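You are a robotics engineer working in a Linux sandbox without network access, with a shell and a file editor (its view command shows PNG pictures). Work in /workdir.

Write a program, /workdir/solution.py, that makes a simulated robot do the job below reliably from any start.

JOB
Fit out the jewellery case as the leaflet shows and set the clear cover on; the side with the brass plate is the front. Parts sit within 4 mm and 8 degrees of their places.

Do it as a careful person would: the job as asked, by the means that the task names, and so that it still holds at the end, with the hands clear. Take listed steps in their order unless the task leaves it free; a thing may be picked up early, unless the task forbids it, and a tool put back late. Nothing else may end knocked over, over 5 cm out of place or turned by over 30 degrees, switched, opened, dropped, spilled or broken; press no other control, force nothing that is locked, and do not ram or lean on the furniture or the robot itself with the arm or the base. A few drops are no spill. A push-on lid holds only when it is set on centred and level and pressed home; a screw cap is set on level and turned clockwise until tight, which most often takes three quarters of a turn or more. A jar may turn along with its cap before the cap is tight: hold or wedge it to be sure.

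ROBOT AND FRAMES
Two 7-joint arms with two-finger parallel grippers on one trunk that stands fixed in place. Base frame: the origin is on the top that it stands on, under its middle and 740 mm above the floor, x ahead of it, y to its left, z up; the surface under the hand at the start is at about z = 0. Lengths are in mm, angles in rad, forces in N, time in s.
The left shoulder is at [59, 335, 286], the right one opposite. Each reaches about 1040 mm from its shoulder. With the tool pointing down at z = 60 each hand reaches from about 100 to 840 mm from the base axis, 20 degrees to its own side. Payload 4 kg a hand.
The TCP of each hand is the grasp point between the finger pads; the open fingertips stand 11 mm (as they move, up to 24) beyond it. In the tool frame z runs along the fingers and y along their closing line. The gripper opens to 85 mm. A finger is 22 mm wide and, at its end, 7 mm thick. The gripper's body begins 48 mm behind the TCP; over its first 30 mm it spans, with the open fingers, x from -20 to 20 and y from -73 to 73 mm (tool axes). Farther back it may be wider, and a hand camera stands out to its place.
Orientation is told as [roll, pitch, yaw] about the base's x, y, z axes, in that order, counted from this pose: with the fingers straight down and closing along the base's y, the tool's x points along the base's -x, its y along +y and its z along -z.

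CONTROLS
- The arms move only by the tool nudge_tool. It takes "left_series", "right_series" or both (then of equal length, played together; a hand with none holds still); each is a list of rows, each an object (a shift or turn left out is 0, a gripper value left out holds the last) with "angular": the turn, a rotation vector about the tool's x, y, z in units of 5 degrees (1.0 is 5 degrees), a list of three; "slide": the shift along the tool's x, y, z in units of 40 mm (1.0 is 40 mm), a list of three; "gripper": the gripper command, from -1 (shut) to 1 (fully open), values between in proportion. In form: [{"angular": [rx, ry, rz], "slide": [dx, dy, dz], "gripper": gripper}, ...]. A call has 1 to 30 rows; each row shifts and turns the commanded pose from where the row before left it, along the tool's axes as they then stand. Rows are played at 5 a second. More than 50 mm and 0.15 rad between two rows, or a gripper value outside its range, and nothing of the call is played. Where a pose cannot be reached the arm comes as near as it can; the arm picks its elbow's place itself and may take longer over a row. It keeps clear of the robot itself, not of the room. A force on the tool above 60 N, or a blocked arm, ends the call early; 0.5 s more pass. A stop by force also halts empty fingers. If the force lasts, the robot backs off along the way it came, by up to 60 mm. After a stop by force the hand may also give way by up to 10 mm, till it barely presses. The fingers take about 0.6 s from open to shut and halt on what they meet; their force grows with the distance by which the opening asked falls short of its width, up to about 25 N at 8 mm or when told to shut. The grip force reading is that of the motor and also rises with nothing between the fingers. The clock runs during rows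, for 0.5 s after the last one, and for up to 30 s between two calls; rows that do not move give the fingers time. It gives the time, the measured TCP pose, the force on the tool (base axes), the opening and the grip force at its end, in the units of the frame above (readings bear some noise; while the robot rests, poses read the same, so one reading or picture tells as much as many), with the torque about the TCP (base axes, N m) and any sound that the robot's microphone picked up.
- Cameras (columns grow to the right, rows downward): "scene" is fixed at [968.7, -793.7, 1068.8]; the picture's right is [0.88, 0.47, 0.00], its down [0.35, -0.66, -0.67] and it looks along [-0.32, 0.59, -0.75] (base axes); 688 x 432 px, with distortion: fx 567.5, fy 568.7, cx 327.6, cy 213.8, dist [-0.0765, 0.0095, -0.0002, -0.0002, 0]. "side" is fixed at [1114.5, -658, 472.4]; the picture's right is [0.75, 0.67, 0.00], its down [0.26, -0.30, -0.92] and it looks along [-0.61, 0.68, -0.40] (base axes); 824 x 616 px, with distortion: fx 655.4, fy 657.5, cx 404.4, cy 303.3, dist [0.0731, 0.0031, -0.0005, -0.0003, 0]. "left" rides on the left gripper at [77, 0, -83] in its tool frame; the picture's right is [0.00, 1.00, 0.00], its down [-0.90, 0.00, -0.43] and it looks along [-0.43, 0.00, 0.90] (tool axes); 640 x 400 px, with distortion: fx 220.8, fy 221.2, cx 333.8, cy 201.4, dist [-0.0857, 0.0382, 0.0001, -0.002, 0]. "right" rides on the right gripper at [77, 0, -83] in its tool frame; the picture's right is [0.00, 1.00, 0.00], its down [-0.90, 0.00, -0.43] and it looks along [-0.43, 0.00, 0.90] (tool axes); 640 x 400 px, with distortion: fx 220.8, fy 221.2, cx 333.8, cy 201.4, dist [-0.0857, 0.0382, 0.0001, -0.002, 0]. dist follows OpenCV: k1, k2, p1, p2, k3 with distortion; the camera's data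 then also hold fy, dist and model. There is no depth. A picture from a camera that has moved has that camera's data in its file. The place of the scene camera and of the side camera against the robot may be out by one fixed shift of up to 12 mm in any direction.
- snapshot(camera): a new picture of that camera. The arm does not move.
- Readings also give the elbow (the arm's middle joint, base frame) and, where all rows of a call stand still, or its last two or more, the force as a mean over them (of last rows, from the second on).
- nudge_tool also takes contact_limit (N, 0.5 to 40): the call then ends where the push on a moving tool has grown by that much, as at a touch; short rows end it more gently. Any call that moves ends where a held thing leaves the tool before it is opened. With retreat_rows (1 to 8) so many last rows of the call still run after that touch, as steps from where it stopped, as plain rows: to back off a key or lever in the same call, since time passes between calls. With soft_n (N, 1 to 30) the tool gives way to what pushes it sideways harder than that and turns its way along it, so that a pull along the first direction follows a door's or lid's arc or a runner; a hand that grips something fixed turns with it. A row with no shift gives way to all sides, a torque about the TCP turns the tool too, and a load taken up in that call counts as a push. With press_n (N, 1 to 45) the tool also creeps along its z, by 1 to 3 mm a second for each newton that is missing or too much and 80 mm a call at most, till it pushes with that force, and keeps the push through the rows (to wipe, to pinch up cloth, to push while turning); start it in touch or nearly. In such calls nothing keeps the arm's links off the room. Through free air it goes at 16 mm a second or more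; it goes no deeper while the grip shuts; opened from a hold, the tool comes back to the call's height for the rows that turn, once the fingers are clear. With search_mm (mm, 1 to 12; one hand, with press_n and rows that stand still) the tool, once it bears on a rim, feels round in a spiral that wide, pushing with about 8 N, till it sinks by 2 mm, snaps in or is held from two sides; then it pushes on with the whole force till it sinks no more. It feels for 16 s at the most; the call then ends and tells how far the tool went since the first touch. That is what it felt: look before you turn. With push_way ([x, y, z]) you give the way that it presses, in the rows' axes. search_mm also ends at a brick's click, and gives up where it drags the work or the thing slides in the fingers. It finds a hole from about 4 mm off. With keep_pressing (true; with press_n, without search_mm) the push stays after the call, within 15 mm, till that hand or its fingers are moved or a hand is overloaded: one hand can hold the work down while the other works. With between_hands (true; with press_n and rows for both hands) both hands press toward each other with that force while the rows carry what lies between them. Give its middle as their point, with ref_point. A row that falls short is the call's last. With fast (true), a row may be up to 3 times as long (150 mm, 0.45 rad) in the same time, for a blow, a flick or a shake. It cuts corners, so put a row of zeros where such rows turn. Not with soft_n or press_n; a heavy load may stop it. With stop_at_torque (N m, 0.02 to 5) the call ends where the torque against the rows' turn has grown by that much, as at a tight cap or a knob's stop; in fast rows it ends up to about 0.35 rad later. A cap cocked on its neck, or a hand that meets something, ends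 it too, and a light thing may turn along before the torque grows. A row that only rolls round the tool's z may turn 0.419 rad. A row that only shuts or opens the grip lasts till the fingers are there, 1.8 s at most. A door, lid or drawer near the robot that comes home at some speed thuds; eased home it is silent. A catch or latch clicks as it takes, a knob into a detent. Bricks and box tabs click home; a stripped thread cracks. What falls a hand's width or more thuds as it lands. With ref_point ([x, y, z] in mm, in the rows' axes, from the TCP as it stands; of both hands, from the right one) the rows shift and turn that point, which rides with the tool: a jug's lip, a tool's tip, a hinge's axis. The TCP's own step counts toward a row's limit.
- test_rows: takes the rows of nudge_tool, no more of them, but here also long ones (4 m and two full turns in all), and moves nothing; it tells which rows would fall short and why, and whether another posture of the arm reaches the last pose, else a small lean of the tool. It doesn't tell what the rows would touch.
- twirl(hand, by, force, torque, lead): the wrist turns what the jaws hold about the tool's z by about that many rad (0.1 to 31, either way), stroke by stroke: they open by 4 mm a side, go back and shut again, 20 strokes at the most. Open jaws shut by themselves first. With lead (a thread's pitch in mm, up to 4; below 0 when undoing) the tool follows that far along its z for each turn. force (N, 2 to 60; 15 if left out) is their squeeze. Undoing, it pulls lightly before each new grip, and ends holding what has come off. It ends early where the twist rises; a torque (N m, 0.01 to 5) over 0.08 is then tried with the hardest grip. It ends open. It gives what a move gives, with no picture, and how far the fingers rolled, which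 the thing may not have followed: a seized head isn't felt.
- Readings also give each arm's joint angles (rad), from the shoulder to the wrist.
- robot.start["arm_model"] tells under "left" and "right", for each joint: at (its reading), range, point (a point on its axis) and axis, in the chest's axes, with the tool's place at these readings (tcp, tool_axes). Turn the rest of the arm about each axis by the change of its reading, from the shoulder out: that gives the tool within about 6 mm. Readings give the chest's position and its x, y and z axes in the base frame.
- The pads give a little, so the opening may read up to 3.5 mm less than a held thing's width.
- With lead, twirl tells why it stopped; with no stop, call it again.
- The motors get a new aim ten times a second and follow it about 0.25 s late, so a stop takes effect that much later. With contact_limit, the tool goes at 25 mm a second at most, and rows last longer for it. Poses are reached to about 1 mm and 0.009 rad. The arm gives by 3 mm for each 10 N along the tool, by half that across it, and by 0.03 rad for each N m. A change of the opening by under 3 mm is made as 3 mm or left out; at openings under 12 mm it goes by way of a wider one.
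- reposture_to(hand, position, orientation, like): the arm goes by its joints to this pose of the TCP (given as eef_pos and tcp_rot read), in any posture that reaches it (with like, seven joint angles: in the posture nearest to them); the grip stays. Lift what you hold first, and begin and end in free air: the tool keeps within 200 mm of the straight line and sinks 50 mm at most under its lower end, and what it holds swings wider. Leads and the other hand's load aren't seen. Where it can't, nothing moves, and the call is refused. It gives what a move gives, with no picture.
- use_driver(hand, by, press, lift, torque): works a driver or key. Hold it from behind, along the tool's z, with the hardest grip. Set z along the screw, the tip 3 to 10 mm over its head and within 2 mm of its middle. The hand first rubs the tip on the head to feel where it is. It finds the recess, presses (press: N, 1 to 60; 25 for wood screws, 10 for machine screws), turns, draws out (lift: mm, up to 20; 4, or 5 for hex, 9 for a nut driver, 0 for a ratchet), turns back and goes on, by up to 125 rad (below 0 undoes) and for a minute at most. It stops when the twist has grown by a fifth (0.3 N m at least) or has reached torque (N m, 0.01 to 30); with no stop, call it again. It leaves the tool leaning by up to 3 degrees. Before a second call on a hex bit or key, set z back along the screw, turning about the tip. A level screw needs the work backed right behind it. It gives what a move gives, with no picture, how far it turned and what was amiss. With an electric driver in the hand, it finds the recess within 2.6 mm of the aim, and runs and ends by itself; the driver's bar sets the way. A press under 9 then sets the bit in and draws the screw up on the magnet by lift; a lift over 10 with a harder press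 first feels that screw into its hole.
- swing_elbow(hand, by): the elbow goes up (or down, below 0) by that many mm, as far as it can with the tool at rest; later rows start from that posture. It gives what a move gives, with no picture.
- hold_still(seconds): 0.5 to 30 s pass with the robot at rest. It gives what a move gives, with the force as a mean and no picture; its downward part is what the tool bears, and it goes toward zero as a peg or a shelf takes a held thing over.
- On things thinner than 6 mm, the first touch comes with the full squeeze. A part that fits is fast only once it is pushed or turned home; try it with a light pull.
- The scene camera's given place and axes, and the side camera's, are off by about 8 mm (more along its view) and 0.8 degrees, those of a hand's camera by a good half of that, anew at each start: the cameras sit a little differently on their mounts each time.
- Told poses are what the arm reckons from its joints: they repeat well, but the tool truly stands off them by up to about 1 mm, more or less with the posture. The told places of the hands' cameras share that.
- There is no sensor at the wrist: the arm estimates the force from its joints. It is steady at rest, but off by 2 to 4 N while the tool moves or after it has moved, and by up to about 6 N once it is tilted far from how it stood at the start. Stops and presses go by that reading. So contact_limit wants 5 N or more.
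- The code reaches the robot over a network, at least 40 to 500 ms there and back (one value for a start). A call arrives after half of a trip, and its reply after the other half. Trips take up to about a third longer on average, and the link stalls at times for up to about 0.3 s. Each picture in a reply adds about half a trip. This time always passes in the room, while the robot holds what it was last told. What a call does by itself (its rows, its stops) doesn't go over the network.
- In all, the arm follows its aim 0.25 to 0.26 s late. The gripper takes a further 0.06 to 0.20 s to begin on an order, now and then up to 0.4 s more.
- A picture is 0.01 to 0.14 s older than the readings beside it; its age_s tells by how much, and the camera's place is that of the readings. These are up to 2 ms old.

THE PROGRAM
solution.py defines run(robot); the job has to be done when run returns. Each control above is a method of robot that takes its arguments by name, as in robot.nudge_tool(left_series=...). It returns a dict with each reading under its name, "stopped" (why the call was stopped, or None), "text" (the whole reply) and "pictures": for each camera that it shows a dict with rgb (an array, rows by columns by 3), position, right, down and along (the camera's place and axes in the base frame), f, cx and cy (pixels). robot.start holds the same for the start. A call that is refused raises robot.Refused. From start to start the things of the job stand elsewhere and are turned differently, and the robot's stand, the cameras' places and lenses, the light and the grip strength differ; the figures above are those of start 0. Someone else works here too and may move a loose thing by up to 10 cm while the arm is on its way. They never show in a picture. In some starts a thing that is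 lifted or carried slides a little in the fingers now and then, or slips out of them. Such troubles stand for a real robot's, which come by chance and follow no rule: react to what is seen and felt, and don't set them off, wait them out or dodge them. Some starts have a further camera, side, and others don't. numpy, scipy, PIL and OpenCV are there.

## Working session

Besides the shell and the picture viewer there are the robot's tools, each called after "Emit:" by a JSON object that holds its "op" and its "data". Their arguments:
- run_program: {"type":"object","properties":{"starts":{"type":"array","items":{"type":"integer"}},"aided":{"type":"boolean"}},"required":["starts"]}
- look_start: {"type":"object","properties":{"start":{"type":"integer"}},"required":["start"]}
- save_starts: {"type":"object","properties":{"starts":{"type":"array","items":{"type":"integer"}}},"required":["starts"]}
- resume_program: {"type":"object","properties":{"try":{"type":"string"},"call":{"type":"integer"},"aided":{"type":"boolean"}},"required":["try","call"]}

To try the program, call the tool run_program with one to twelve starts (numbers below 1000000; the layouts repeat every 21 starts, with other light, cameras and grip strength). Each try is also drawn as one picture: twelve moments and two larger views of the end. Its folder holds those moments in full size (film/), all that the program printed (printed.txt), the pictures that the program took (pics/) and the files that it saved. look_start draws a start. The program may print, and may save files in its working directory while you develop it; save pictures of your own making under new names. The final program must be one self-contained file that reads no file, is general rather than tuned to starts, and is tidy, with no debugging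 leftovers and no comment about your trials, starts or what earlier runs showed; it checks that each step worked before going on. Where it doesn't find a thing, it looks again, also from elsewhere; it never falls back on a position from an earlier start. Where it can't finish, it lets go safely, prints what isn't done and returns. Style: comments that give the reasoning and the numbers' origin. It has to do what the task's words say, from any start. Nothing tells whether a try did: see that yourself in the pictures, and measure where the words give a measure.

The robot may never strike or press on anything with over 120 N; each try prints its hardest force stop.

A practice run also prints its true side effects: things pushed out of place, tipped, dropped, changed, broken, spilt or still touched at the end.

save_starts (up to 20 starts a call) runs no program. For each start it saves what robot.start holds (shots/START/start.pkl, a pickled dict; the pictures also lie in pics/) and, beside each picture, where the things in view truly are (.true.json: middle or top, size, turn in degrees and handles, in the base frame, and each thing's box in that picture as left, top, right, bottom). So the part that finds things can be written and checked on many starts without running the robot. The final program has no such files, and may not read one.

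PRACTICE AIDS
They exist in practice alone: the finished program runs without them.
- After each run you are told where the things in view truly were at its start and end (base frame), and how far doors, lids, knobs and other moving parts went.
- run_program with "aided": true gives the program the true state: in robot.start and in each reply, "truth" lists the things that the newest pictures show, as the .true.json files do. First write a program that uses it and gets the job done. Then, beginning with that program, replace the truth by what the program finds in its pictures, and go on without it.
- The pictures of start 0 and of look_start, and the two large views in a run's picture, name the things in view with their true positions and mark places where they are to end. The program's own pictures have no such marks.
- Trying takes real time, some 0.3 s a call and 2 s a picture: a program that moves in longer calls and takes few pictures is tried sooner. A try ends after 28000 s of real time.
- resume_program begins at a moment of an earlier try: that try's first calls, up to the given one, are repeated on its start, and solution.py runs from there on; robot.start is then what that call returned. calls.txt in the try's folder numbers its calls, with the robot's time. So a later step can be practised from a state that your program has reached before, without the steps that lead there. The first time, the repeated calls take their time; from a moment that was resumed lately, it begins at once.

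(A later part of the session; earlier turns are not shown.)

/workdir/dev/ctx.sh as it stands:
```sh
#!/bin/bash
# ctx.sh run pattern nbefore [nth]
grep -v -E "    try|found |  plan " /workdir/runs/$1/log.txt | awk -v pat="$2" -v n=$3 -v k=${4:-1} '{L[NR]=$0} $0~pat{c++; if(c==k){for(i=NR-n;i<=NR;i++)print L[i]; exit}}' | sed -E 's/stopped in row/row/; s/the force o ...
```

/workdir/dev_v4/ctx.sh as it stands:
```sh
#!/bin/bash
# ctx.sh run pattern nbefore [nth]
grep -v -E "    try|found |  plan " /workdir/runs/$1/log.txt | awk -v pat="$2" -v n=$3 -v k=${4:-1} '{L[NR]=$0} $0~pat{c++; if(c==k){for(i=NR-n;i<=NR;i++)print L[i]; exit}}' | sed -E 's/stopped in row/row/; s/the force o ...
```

```bash
cd /workdir; dev/ctx.sh 023_start28 "fell short" 16 1 260; echo; dev/ctx.sh 023_start3 "fell short" 14 1 260; grep -A8 -m1 "fell short" runs/023_start3/log.txt | cut -c1-220
```

```text
362 982s STOP row 15 (right hand): TOUCH <645.5 -155.4 46.9|179.9 -0.2 89.8> 44.80 [0.4 1.2 2.2] [ 404.9 -276.9 519.9]
364 986s ==== 7 ring roll
376 1005s inspect ring roll <645.3 -153.9 21.2|85.8 -0.2 179.3> 0.79 was <646.2 -155.5 21.2|89.9 -0.0 -180.0> ERR(-1 2 0|-1 tilt 86/90)
376 1005s pic s068 view 85
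376 1005s pic s069 view 86
376 1005s pic s070 view 87
383 1016s spots [[478. 470.] [646. -12.] [490. 436.] [608. -8.] [496. 382.] [446. 486.] [656. -46.] [ 658. -100.] [484. 506.] [448. 450.]]
392 1041s gripped ring roll 44.80 39.9 <645.4 -138.1 43.6|179.7 -35.8 -90.8> [0. 0.2 0.9]
393 1042s in hand 0.64 moved <-0.7 1.0 -1.2|-0.0 0.1 0.1> ERR(1 1 1|0 tilt 86/90)
393 1042s pic s071 view 90
403 1077s not there <-0.0 -2.0 -1.1|44.6 -15.4 36.4> <478.9 446.8 117.8|179.7 49.5 169.7> [ 2.1 -0.7 -2.1]
404 1079s not there <1.0 -2.3 -1.5|53.3 -22.2 42.7> <479.1 446.5 117.4|179.7 49.5 170.2> [ 1.5 -0.5 -0.2]
405 1080s not there <0.8 -2.2 -2.0|52.7 -21.9 42.4> <479.0 446.3 117.8|179.5 49.5 170.9> [ 2.4 0.1 -1.5]
406 1082s not there <-22.0 -2.4 -21.3|52.5 -21.7 42.3> <479.2 446.0 117.7|179.5 49.5 171.4> [ 1.7 -0.4 -1.7]
407 1084s not there <-22.4 -2.6 -20.6|52.3 -21.5 42.1> <479.8 446.6 117.6|179.5 49.5 171.9> [ 1.9 -1.2 -0.5]
408 1086s not there <-22.3 -2.5 -20.7|52.3 -21.6 42.2> <479.8 446.6 117.5|179.5 49.5 171.9> [ 1.8 -0.1 -0.2]
408 1086s TROUBLE the left arm fell short of its goal

373 1058s pic s068 view 85
373 1058s pic s069 view 86
373 1058s pic s070 view 87
380 1070s spots [[476. 468.] [646. -14.] [490. 434.] [608. -10.] [656. -48.] [494. 380.] [ 658. -104.] [444. 484.] [484. 504.] [438. 448.]]
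389 1098s gripped ring roll 44.90 32.6 <645.9 -140.8 42.8|179.8 -40.1 -90.5> [ 0.1 -0.2 0.6]
390 1099s in hand 0.85 moved <0.1 1.2 -1.4|-0.0 0.3 0.3> ERR(-0 -1 1|1 tilt 90/90)
390 1099s pic s071 view 90
395 1124s elbow 42.82 169.09 <486.0 414.0 114.5|179.5 44.9 0.3> [ 0.2 1.2 0.8 1. -0.4 1.9 0.5] [0.49 1.85 -0.11]
401 1146s not there <1.1 -1.6 0.0|44.5 -15.7 36.5> <477.1 444.9 113.6|179.3 49.5 169.2> [-0.5 1.1 1.2]
402 1149s not there <0.8 -1.4 -0.2|49.7 -19.7 40.4> <477.2 445.4 114.1|179.2 49.5 169.7> [0. 1. 0.9]
403 1150s not there <2.0 -1.4 -0.6|52.9 -22.3 42.6> <476.9 444.8 113.6|179.3 49.4 170.2> [-0.3 0.7 0.9]
404 1152s not there <-20.6 -1.4 -19.2|52.6 -22.1 42.5> <477.2 444.9 113.8|179.3 49.4 170.7> [-0.8 0.4 1.3]
405 1153s not there <-21.0 -1.7 -19.8|52.2 -21.6 42.0> <477.5 444.6 114.5|179.4 49.5 171.8> [-1.1 0.2 1. ]
406 1155s not there <-21.8 -1.6 -18.2|52.3 -21.1 41.7> <478.1 446.2 114.2|-179.9 49.4 172.9> [-2. -0.6 0.7]
406 1155s TROUBLE the left arm fell short of its goal
406 1155s TROUBLE the left arm fell short of its goal
408 1163s elbow 101.58 291.18 <515.8 318.3 113.9|-179.7 29.6 116.0> [-1.   0.9 -1.2  1.9 -2.5 -0.6  0.8] [1.00 0.72 1.04]
410 1169s elbow 71.44 241.53 <551.6 191.1 113.8|179.9 10.1 58.8> [-0.3  1.  -1.   1.5 -2.5 -1.1  1.4] [0.86 1.00 1.10]
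413 1180s elbow 75.10 231.24 <624.3 -63.4 114.6|180.0 -28.5 -56.1> [ 0.   1.  -1.   1.4 -2.1 -0.7  2.9] [0.77 0.51 -0.81]
415 1186s STOP stopped in row 4 (left hand): the arm was blocked (upper arm on something outside) <633.2 -92.3 126.7|-179.1 -33.2 -69.5> 44.90 [-0.3 -0.6 -0.3] [475.  361.9 350. ]
415 1186s TROUBLE the left arm was stopped in row 4 (left hand): the arm was blocked (upper arm on something outside)
417 1191s elbow 210.07 217.80 <634.3 -92.4 130.0|-178.7 -33.3 -69.8> [-0.   1.4 -1.6  1.3 -1.6 -1.1  3.1] [0.73 0.61 -1.20]
418 1192s not there <-36.9 12.1 -31.1|14.7 -4.8 -17.3> <634.3 -92.4 130.0|-178.7 -33.3 -69.8> [-0.7 -1.1 -0.6]
419 1194s elbow 210.16 217.85 <634.3 -92.5 130.1|-178.7 -33.3 -69.8> [-0.   1.4 -1.6  1.3 -1.6 -1.1  3.1] [0.73 0.61 -1.20]
```

View /workdir/runs/023_start28/film.png

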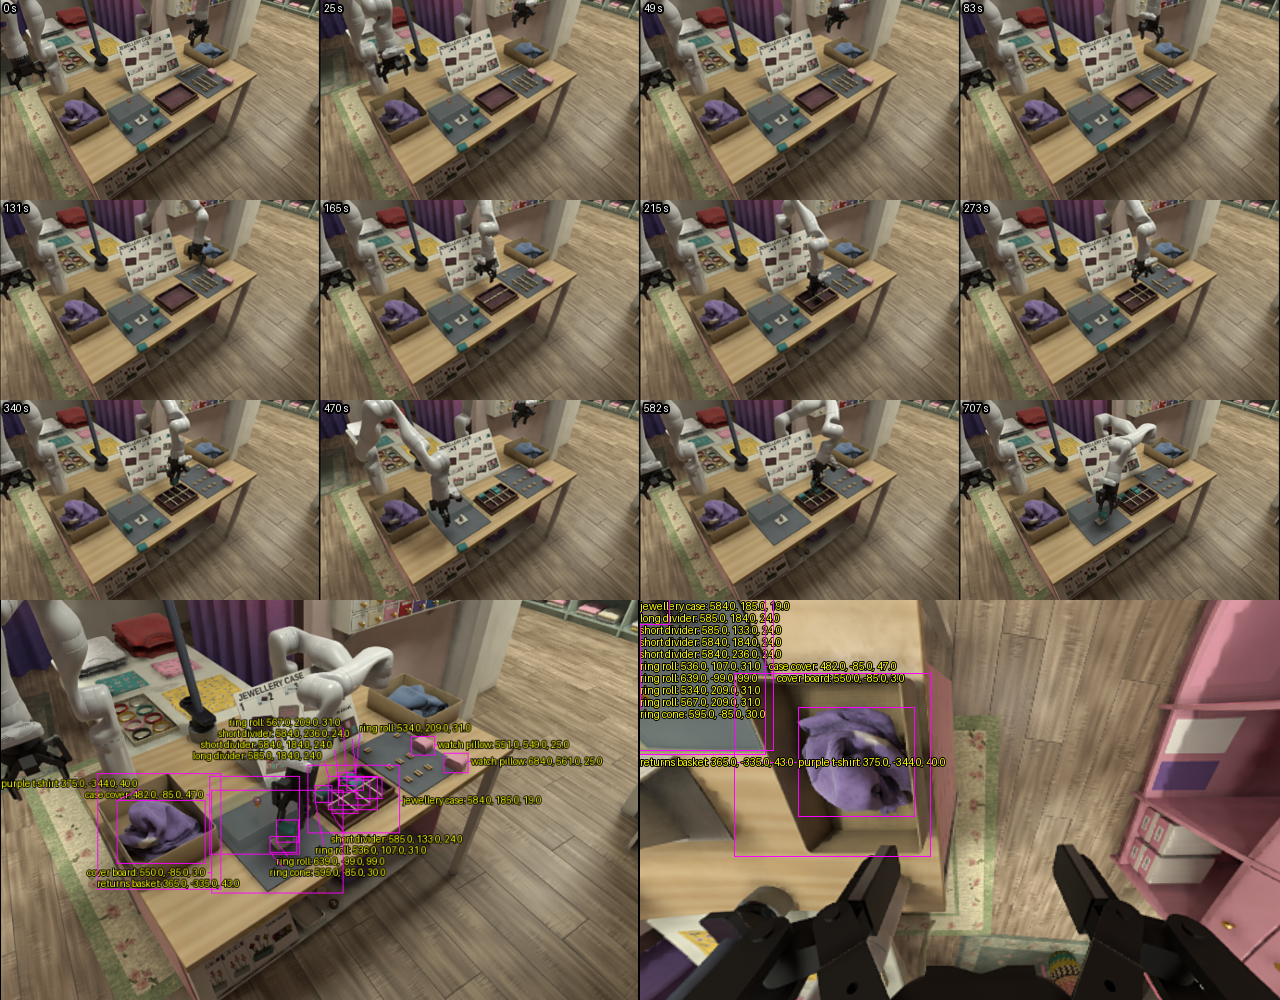

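```bash
cd /workdir; wc -l dev/p*.py; cat dev/p1_base.py dev/p2_parts.py dev/p5_arm.py
```

```text
  224 dev/p1_base.py
   37 dev/p2_parts.py
  219 dev/p3_see.py
  264 dev/p4_find.py
  157 dev/p5_arm.py
  109 dev/p6_grips.py
  649 dev/p7_job.py
 1659 total
"""Fits out the jewellery case as its leaflet shows and sets the clear cover on.

Everything is measured with the hands' cameras, by fitting the outlines of known shapes to the
pictures. Lengths are in mm and angles in rad; a pose is a 4 x 4 matrix in the base frame.
"""
import collections
import functools
import itertools
import math

import cv2
import numpy as np
from scipy.spatial import ConvexHull
from scipy.spatial.transform import Rotation

DEG = math.pi / 180
DOWN = np.diag([-1.0, 1.0, -1.0])  # the tool's axes at roll = pitch = yaw = 0
CAMERA = np.array([77.0, 0.0, -83.0])  # where a hand's camera sits, in the tool's frame
inv = np.linalg.inv
norm = np.linalg.norm


# ------------------------------------------------------------------------------------ poses

def pose(place=(0, 0, 0), axes=np.eye(3)):
    T = np.eye(4)
    T[:3, :3], T[:3, 3] = axes, place
    return T


def shift(x=0.0, y=0.0, z=0.0):
    return pose((x, y, z))


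def turn(x=0.0, y=0.0, z=0.0):
    """The turn by a rotation vector, as a pose."""
    return pose(axes=Rotation.from_rotvec((x, y, z)).as_matrix())


def apply(T, points):
    return np.asarray(points, float) @ T[:3, :3].T + T[:3, 3]


def rotvec(T):
    return Rotation.from_matrix(T[:3, :3]).as_rotvec()


def heading(v):
    return math.atan2(v[1], v[0])


def lean(T):
    """How far a pose's z is from upright."""
    return math.acos(np.clip(T[2, 2], -1, 1))


def pointing_down(place, yaw, tilt=0.0):
    """A tool pose; a tilt above 0 swings the fingers toward the side that the camera is on."""
    return shift(*place) @ turn(z=yaw) @ pose(axes=DOWN) @ turn(y=tilt)


def unit(v):
    return v / np.maximum(norm(v, axis=-1, keepdims=True), 1e-9)


def ramp(value, low, high):
    return np.clip((value - low) / (high - low), 0, 1)


# ----------------------------------------------------------------------------------- shapes

class Solid:
    """The convex hull of some points."""

    def __init__(self, points):
        self.points = np.array(points, float)
        self.hull = ConvexHull(self.points)
        self.planes = np.unique(self.hull.equations.round(6), axis=0)

    def edges(self):
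        """Yields the two ends of each edge and the normals of the faces that meet there."""
        normals = self.hull.equations[:, :3]
        for i, (corners, others) in enumerate(zip(self.hull.simplices, self.hull.neighbors)):
            for k, j in enumerate(others):
                if j > i and normals[i] @ normals[j] < 0.9999:
                    yield *self.points[np.delete(corners, k)], normals[i], normals[j]

    def wire(self):
        """Points along the edges, 5 mm apart at most."""
        return np.vstack([np.linspace(a, b, 2 + int(norm(b - a) / 5)) for a, b, _, _ in self.edges()])

    def distance(self, points):
        """Distance from the surface, below 0 inside; too small only off the corners."""
        return (points @ self.planes[:, :3].T + self.planes[:, 3]).max(axis=-1)

    def span(self, origin, rays):
        """Where origin + t * ray enters and leaves the solid; it misses where enters > leaves."""
        rate = rays @ self.planes[:, :3].T
        t = -(self.planes[:, :3] @ origin + self.planes[:, 3]) / np.where(rate == 0, 1e-12, rate)
        return np.where(rate < 0, t, -np.inf).max(axis=1), np.where(rate >= 0, t, np.inf).min(axis=1)


def box(xs, ys, zs):
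    return Solid(list(itertools.product(xs, ys, zs)))


def lathe(*rings):
    """A solid of revolution about z, from (radius, z) pairs."""
    angles = np.arange(20) * math.pi / 10
    return Solid([(r * math.cos(a), r * math.sin(a), z) for r, z in rings for a in angles])


def loaf(length, width, height, radius):
    """A block round its middle with flat ends across x and the two upper long edges rounded."""
    arc = [(width / 2 - radius * (1 - math.cos(a)), height / 2 - radius * (1 - math.sin(a)))
           for a in np.linspace(0, math.pi / 2, 7)]
    profile = arc + [(width / 2, -height / 2)]
    return Solid([(x, s * y, z) for x in (-length / 2, length / 2) for s in (-1, 1) for y, z in profile])


class Shape:
    """A rigid thing made of convex solids, with sample points along its edges."""

    def __init__(self, name, colour, solids, spacing=3.0):
        self.name, self.colour, self.solids = name, colour, solids
        self.corners = np.vstack([s.points for s in solids])
        self.low, self.high = self.corners.min(axis=0), self.corners.max(axis=0)
        self.middle, self.radius = (self.low + self.high) / 2, norm(self.high - self.low) / 2
        samples = []
        for solid in solids:
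            for a, b, one, other in solid.edges():
                count = max(1, round(norm(b - a) / spacing))
                samples += [(a + (b - a) * (k + 0.5) / count, unit(b - a), one, other) for k in range(count)]
        points, _, one, other = samples = np.array(samples).transpose(1, 0, 2)
        # Of the four quarters round a real edge one is filled (a ridge) or three are (a nook).
        filled = sum(self.distance(points + 0.2 * (i * one + j * other)) < 0
                     for i in (-1, 1) for j in (-1, 1))
        self.sharp = (one * other).sum(axis=1) < 0.7
        real = np.where(self.sharp, filled % 2 == 1, self.distance(points + 0.1 * (one + other)) > 0)
        self.points, self.along, self.one, self.other = samples[:, real]
        self.sharp = self.sharp[real]

    def distance(self, points):
        return np.min([s.distance(points) for s in self.solids], axis=0)

    def skin(self):
        """Points spread evenly over the surface, and the normals there, as long as each one's share of it."""
        corners = np.vstack([s.points[s.hull.simplices] for s in self.solids])
        normals = np.vstack([s.hull.equations[:, :3] for s in self.solids])
        areas = norm(np.cross(corners[:, 1] - corners[:, 0], corners[:, 2] - corners[:, 0]), axis=1) / 2
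        which = np.searchsorted(np.cumsum(areas), np.linspace(0, areas.sum(), 300, endpoint=False))
        points = np.einsum("ij,ijk->ik", np.random.default_rng(0).dirichlet((1, 1, 1), 300), corners[which])
        outer = self.distance(points + 0.1 * normals[which]) > 0
        return points[outer], normals[which][outer] / outer.sum()

    def blocks(self, origin, points, reach=1.0):
        """Which sight lines from origin meet the shape before reach times the way to the points."""
        met = np.zeros(len(points), bool)
        for solid in self.solids:
            enters, leaves = solid.span(origin, points - origin)
            met |= (enters < leaves - 1e-4) & (enters < reach) & (leaves > 0)
        return met

    def outline(self, origin, pixel):
        """The edge samples seen from origin, given the angle that a pixel takes up.

        Gives their indices, the way across each edge (outward on the contour), and which lie on
        the contour. Inner edges within 3.5 pixels of the contour would be taken for it.
        """
        rays = self.points - origin
        facing = (rays * self.one).sum(axis=1) < 0, (rays * self.other).sum(axis=1) < 0
        index = np.flatnonzero(np.where(self.sharp, facing[0] | facing[1], facing[0] != facing[1]))
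        points, rays = self.points[index], rays[index]
        across = unit(np.cross(rays, self.along[index]))
        across *= np.where((across * (self.one + self.other)[index]).sum(axis=1) < 0, -1, 1)[:, None]
        step = across * pixel * norm(rays, axis=1, keepdims=True)
        contour = ~self.blocks(origin, points + 0.3 * step, np.inf)
        inner = self.blocks(origin, points + 3.5 * step, np.inf) & self.blocks(origin, points - 3.5 * step, np.inf)
        keep = ~self.blocks(origin, points, 0.995) & (contour | inner & self.sharp[index])
        return index[keep], across[keep], contour[keep]


class Thing:
    """A shape at a pose."""

    def __init__(self, shape, T):
        self.shape, self.T = shape, T

    @property
    def middle(self):
        return apply(self.T, self.shape.middle)

    def distance(self, points):
        return self.shape.distance(apply(inv(self.T), points))

    def near_sight(self, origin, target, radius):
        """Whether it comes within radius of the straight line from origin to target."""
        way = target - origin
        along = np.clip((self.middle - origin) @ way / max(way @ way, 1e-9), 0, 1)
        return norm(origin + along * way - self.middle) < radius + self.shape.radius


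def tip_reach(gap):
    """How far the fingertips stand beyond the TCP: they swing on 57 mm links, 11 mm when open."""
    return math.sqrt(57 ** 2 - (gap / 2 - 5.5) ** 2) - 32.4


def gripper(gap):
    """The gripper at an opening, in the tool frame, traced from the hand cameras' pictures."""
    tip, face = tip_reach(gap), gap / 2
    solids = [box((-38, 38), (-45, 45), (-170, -66)), box((-20, 20), (-45, 45), (-70, -48))]
    for side in (-1, 1):
        def slices(*rows):
            return Solid([(x, side * y, z) for half, ys, z in rows for x in (-half, half) for y in ys])
        solids += [slices((11, (face, face + 7.5), tip), (11, (face, face + 7.5), tip - 38)),
                   slices((7, (face, face + 7.5), tip - 8), (7, (face, face + 15), tip - 38)),
                   slices((14, (face + 1, face + 15), tip - 37), (14, (face + 1, face + 33), tip - 47),
                          (14, (face + 1, face + 33), tip - 57)),
                   slices((20, (face + 1, face + 15), tip - 40), (20, (face + 1, face + 33), tip - 52),
                          (20, (6, 70), -80))]
    return solids


# The sizes of the kit were measured by fitting these shapes to close pictures from many sides.
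# The case's frame lies under its middle, with x along its length and the brass plate toward -y.
PLINTH, RIM, FLOOR = 10.0, 38.0, 12.3
CASE = Shape("case", "dark", [
    box((-117, 117), (-82, 82), (0, PLINTH)), box((-100, 100), (-65, 65), (PLINTH, FLOOR)),
    *(box((-106.2, 106.2), (s * 65, s * 71.2), (PLINTH, RIM)) for s in (-1, 1)),
    *(box((s * 100, s * 106.2), (-65, 65), (PLINTH, RIM)) for s in (-1, 1))], spacing=4)
LONG = Shape("long divider", "wood", [box((-102.5, 102.5), (-2, 2), (-12, 0)), *(
    box(xs, (-2, 2), (0, 12)) for xs in ((-102.5, -53.5), (-48.5, -2.5), (2.5, 48.5), (53.5, 102.5)))], spacing=2)
SHORT = Shape("short divider", "wood", [box((-67.5, 67.5), (-2, 2), (0.5, 12)), *(
    box(xs, (-2, 2), (-12, 0.5)) for xs in ((-67.5, -2.5), (2.5, 67.5)))], spacing=2)
ROLL = Shape("ring roll", "teal", [loaf(44.2, 30, 36.8, 13.5)], spacing=2)
PILLOW = Shape("watch pillow", "pink", [loaf(44.2, 59.8, 36.8, 14)], spacing=2)
CONE = Shape("ring cone", "white", [box((-22.3, 22.3), (-30, 30), (0, 6)),
                                    lathe((11.8, 6), (7.9, 41), (4.1, 46.5))], spacing=2)
KNOB = Shape("knob", "mauve", [lathe((7, 62.4), (11, 66.4), (11, 78), (7, 82))], spacing=2)
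COVER = Shape("cover", "glass", [box((-111.7, 111.7), (-77, 77), (0, 55)), *KNOB.solids], spacing=3)
BASKET = Shape("basket", "dark", [Solid([(x * (141 + z / 17), y * (106 + z / 17), z)
                                         for x in (-1, 1) for y in (-1, 1) for z in (0, 85)])], spacing=8)
DIVIDERS = LONG, SHORT

# The leaflet's steps in their order: each part with its seat in the case's frame. Dividers at
# x = 0 and +-51 and at y = 0 leave cells of 47 x 63 mm inside the lining.
STEPS = [(LONG, shift(0, 0, FLOOR + 12)),
         *((SHORT, shift(x, 0, FLOOR + 12) @ turn(z=math.pi / 2)) for x in (0, -51, 51)),
         *((ROLL, shift(x, y, FLOOR + 18.4)) for x in (-25.5, 76.5) for y in (-49.5, -18.3)),
         (CONE, shift(-76.5, -33.5, FLOOR)),
         *((PILLOW, shift(x, 33.5, FLOOR + 18.4)) for x in (-76.5, 25.5)),
         (COVER, shift(0, 0, FLOOR))]


@functools.lru_cache(None)
def case_with(dividers):
    """The case and its first so many dividers as one shape: their bright edges are the clearest."""
    solids = [Solid(apply(seat, solid.points)) for shape, seat in STEPS[:dividers] for solid in shape.solids]
    return Shape("case", "dark", CASE.solids + solids, spacing=4)


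# --------------------------------------------------------------------------------------- arms

class Trouble(Exception):
    """A step did not work; the job looks again and tries anew."""


class Arm:
    """One arm, with its camera and what it holds."""

    # From robot.start["arm_model"]: shoulder to elbow, elbow to wrist, wrist to TCP.
    UPPER, FORE, WRIST = 420.8, 314.3, 309.5
    REACH = 722.0  # from the shoulder to the wrist; the arm is straight at 735

    def __init__(self, robot, side, readings):
        self.robot, self.side, self.readings, self.eye = robot, side, readings, Eye()
        model = robot.start["arm_model"][side]
        self.shoulder = np.add(model["point"][1], robot.start["chest position"])
        self.roll_sign = -np.sign(np.dot(model["axis"][6], model["tool_axes"][2]))
        self.home = pointing_down((400, math.copysign(540, self.shoulder[1]), 320), math.pi)
        self.asked = self.load = None
        self.aim, self.landings = self.tool, 1  # the commanded pose, and how many readings bear it out

    def read(self, name):
        return np.array(self.readings[f"{self.side}_{name}"], float)

    @property
    def tool(self):
        return pose(self.read("eef_pos"), Rotation.from_euler("xyz", self.read("tcp_rot")).as_matrix() @ DOWN)

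    @property
    def gap(self):
        return float(self.read("finger_gap"))

    def call(self, control, **arguments):
        try:
            reply = getattr(self.robot, control)(**arguments)
        except self.robot.Refused as refusal:
            raise Trouble(f"{control} was refused: {refusal}") from refusal
        self.readings.update(reply)
        return reply

    def look(self):
        return View(self.call("snapshot", camera=self.side)["pictures"][self.side], self.eye, self.tool, self.gap)

    def wrist(self, T):
        """From the shoulder to the wrist, for a tool pose or an array of them."""
        return T[..., :3, 3] - self.WRIST * T[..., :3, 2] - self.shoulder

    def elbow(self, T):
        """From the shoulder to the elbow at its highest."""
        wrist = self.wrist(T)
        stretch = norm(wrist, axis=-1, keepdims=True)
        slope = np.arcsin(wrist[..., 2:] / stretch) + np.arccos(np.clip(
            (self.UPPER ** 2 + stretch ** 2 - self.FORE ** 2) / (2 * self.UPPER * stretch), -1, 1))
        return self.UPPER * np.concatenate([np.cos(slope) * unit(wrist[..., :2]), np.sin(slope)], axis=-1)

    def posture(self, T):
        """The upper arm's slope, the wrist's bend and its roll."""
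        elbow = self.elbow(T)
        x, y, z = np.einsum("...i,...ij->j...", unit(self.wrist(T) - elbow), T[..., :3, :3])
        return np.arcsin(elbow[..., 2] / self.UPPER), np.arccos(np.clip(z, -1, 1)), np.arctan2(y, x)

    def bones(self, T):
        """Points along the middle of the forearm and the wrist."""
        joints = [self.shoulder + self.elbow(T), self.shoulder + self.wrist(T), (T @ (0, 0, -130, 1))[..., :3]]
        return np.concatenate([np.linspace(a, b, 6, axis=-2) for a, b in zip(joints, joints[1:])], axis=-2)

    def within_reach(self, T, spare=0.0):
        """The pose, drawn toward the shoulder as far as needed."""
        wrist = self.wrist(T)
        excess = norm(wrist[:2]) - math.sqrt((self.REACH + spare) ** 2 - wrist[2] ** 2)
        return shift(*-max(excess, 0) * unit(wrist[:2])) @ T

    def at_height(self, T, z):
        return T if abs(z - T[2, 3]) < 1 else self.within_reach(shift(z=z - T[2, 3]) @ T)

    def play(self, rows, **options):
        """Plays rows; gives why they were stopped, or None."""
        for k in range(0, len(rows), 30):
            if self.call("nudge_tool", **{f"{self.side}_series": rows[k:k + 30]}, **options)["stopped"]:
                note("STOP", self.readings["stopped"].split(";")[0], self.tool, self.gap, self.read("ft_force"), self.read("elbow"))  # dev
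                return self.readings["stopped"]
        return None

    def path(self, start, goal, step, turns):
        """Poses step mm apart on the straight way to goal, with so many extra turns about the vertical."""
        change, way = goal @ inv(start), goal[:3, 3] - start[:3, 3]
        yaw = math.atan2(change[1, 0] - change[0, 1], change[0, 0] + change[1, 1]) + turns * 2 * math.pi
        rest = rotvec(inv(start) @ turn(z=-yaw) @ goal)
        count = math.ceil(max(norm(way) / step, (abs(yaw) + norm(rest)) / min(0.135, step / 100), 1e-9))
        poses = [self.within_reach(pose(start[:3, 3] + t * way, (turn(z=t * yaw) @ start @ turn(*t * rest))[:3, :3]), 5)
                 for t in np.linspace(0, 1, count + 1)[1:]]
        longest = norm(np.diff([start, *poses], axis=0)[:, :3, 3], axis=1).max()
        return poses if longest < 47 else self.path(start, goal, step / 2, turns)  # a row takes 50 mm and 0.15 rad

    def route(self, goal, step):
        """The way to goal; as the last joint ends at a roll of 175 degrees, it turns the way that keeps farthest from that."""
        roll = self.roll_sign * self.read("joint angles")[6]
        turns = min((0, -1, 1), key=lambda turns: abs(np.unwrap(
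            np.r_[roll, self.posture(np.array(self.path(self.tool, goal, 40, turns)))[2]])[1:]).max())
        return self.path(self.tool, goal, step, turns)

    def follow(self, poses, **options):
        """Plays the way through poses. Rows count from the commanded pose, which the arm misses by a
        random half millimetre each time; so that pose is kept track of, as a running mean."""
        if not self.near(self.aim, 1.8):
            self.aim, self.landings = self.tool, 1
        rows = [inv(before) @ after for before, after in zip([self.aim, *poses], poses)]
        stopped = self.play([{"slide": (row[:3, 3] / 40).tolist(), "angular": (rotvec(row) / (5 * DEG)).tolist()}
                             for row in rows], **options)
        self.landings = 1 if stopped or not self.near(poses[-1], 1.8) else min(self.landings + 1, 5)
        miss = inv(poses[-1]) @ self.tool
        self.aim = poses[-1] @ shift(*miss[:3, 3] / self.landings) @ turn(*rotvec(miss) / self.landings)
        return stopped

    def feel(self, *goals, step, **options):
        """A short move from goal to goal that may end at a touch."""
        self.follow([T for start, goal in zip([self.tool, *goals], goals) for T in self.path(start, goal, step, 0)], **options)

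    def near(self, T, within=5.0):
        miss = inv(T) @ self.tool
        return norm(miss[:3, 3]) < within and norm(rotvec(miss)) < 0.006 * within

    def go(self, *goals, step=40.0, **options):
        """A move through free air: a stop, or not getting to the last goal, is a trouble."""
        for goal in goals:
            there, misses = self.near(goal, 0.3 if goal is goals[-1] else 3), 0
            while not there and misses < 3:
                poses = self.route(goal, step)
                stopped = self.follow(poses[:10], **options)  # in stages, as the elbow drifts on the way
                if stopped:
                    raise Trouble(f"the {self.side} arm was {stopped.split(';')[0]}")
                if self.load and not self.load.grip.holds(self.gap):
                    raise Trouble(f"the {self.load.shape.name} slipped out of the fingers")
                self.raise_elbow()
                if not self.near(poses[:10][-1]): note("not there", inv(poses[:10][-1]) @ self.tool, self.tool, self.read("ft_force"))  # dev
                there, misses = self.near(poses[-1]), misses + (not self.near(poses[:10][-1]))
        if not self.near(goals[-1]):
            raise Trouble(f"the {self.side} arm fell short of its goal")

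    def raise_elbow(self):
        """An elbow that has sunk to the side could sweep the leaflet."""
        along, out = unit(self.wrist(self.tool)), self.read("elbow") - self.shoulder
        out -= along * (out @ along)
        sunk = norm(out) * norm(along[:2]) - out[2]
        if sunk > 0.25 * norm(out):
            note("elbow", sunk, norm(out), self.tool, self.read("joint angles"), [float(a) for a in self.posture(self.tool)])  # dev
            self.call("swing_elbow", hand=self.side, by=float(sunk))

    def set_gap(self, gap):
        """Asks for an opening (0 for a full squeeze) and waits till the fingers rest."""
        if gap != self.asked:
            self.play([{"gripper": min(1.0, gap / 42.5 - 1)}, {}, {}])
            self.asked = gap
        return self.gap
```

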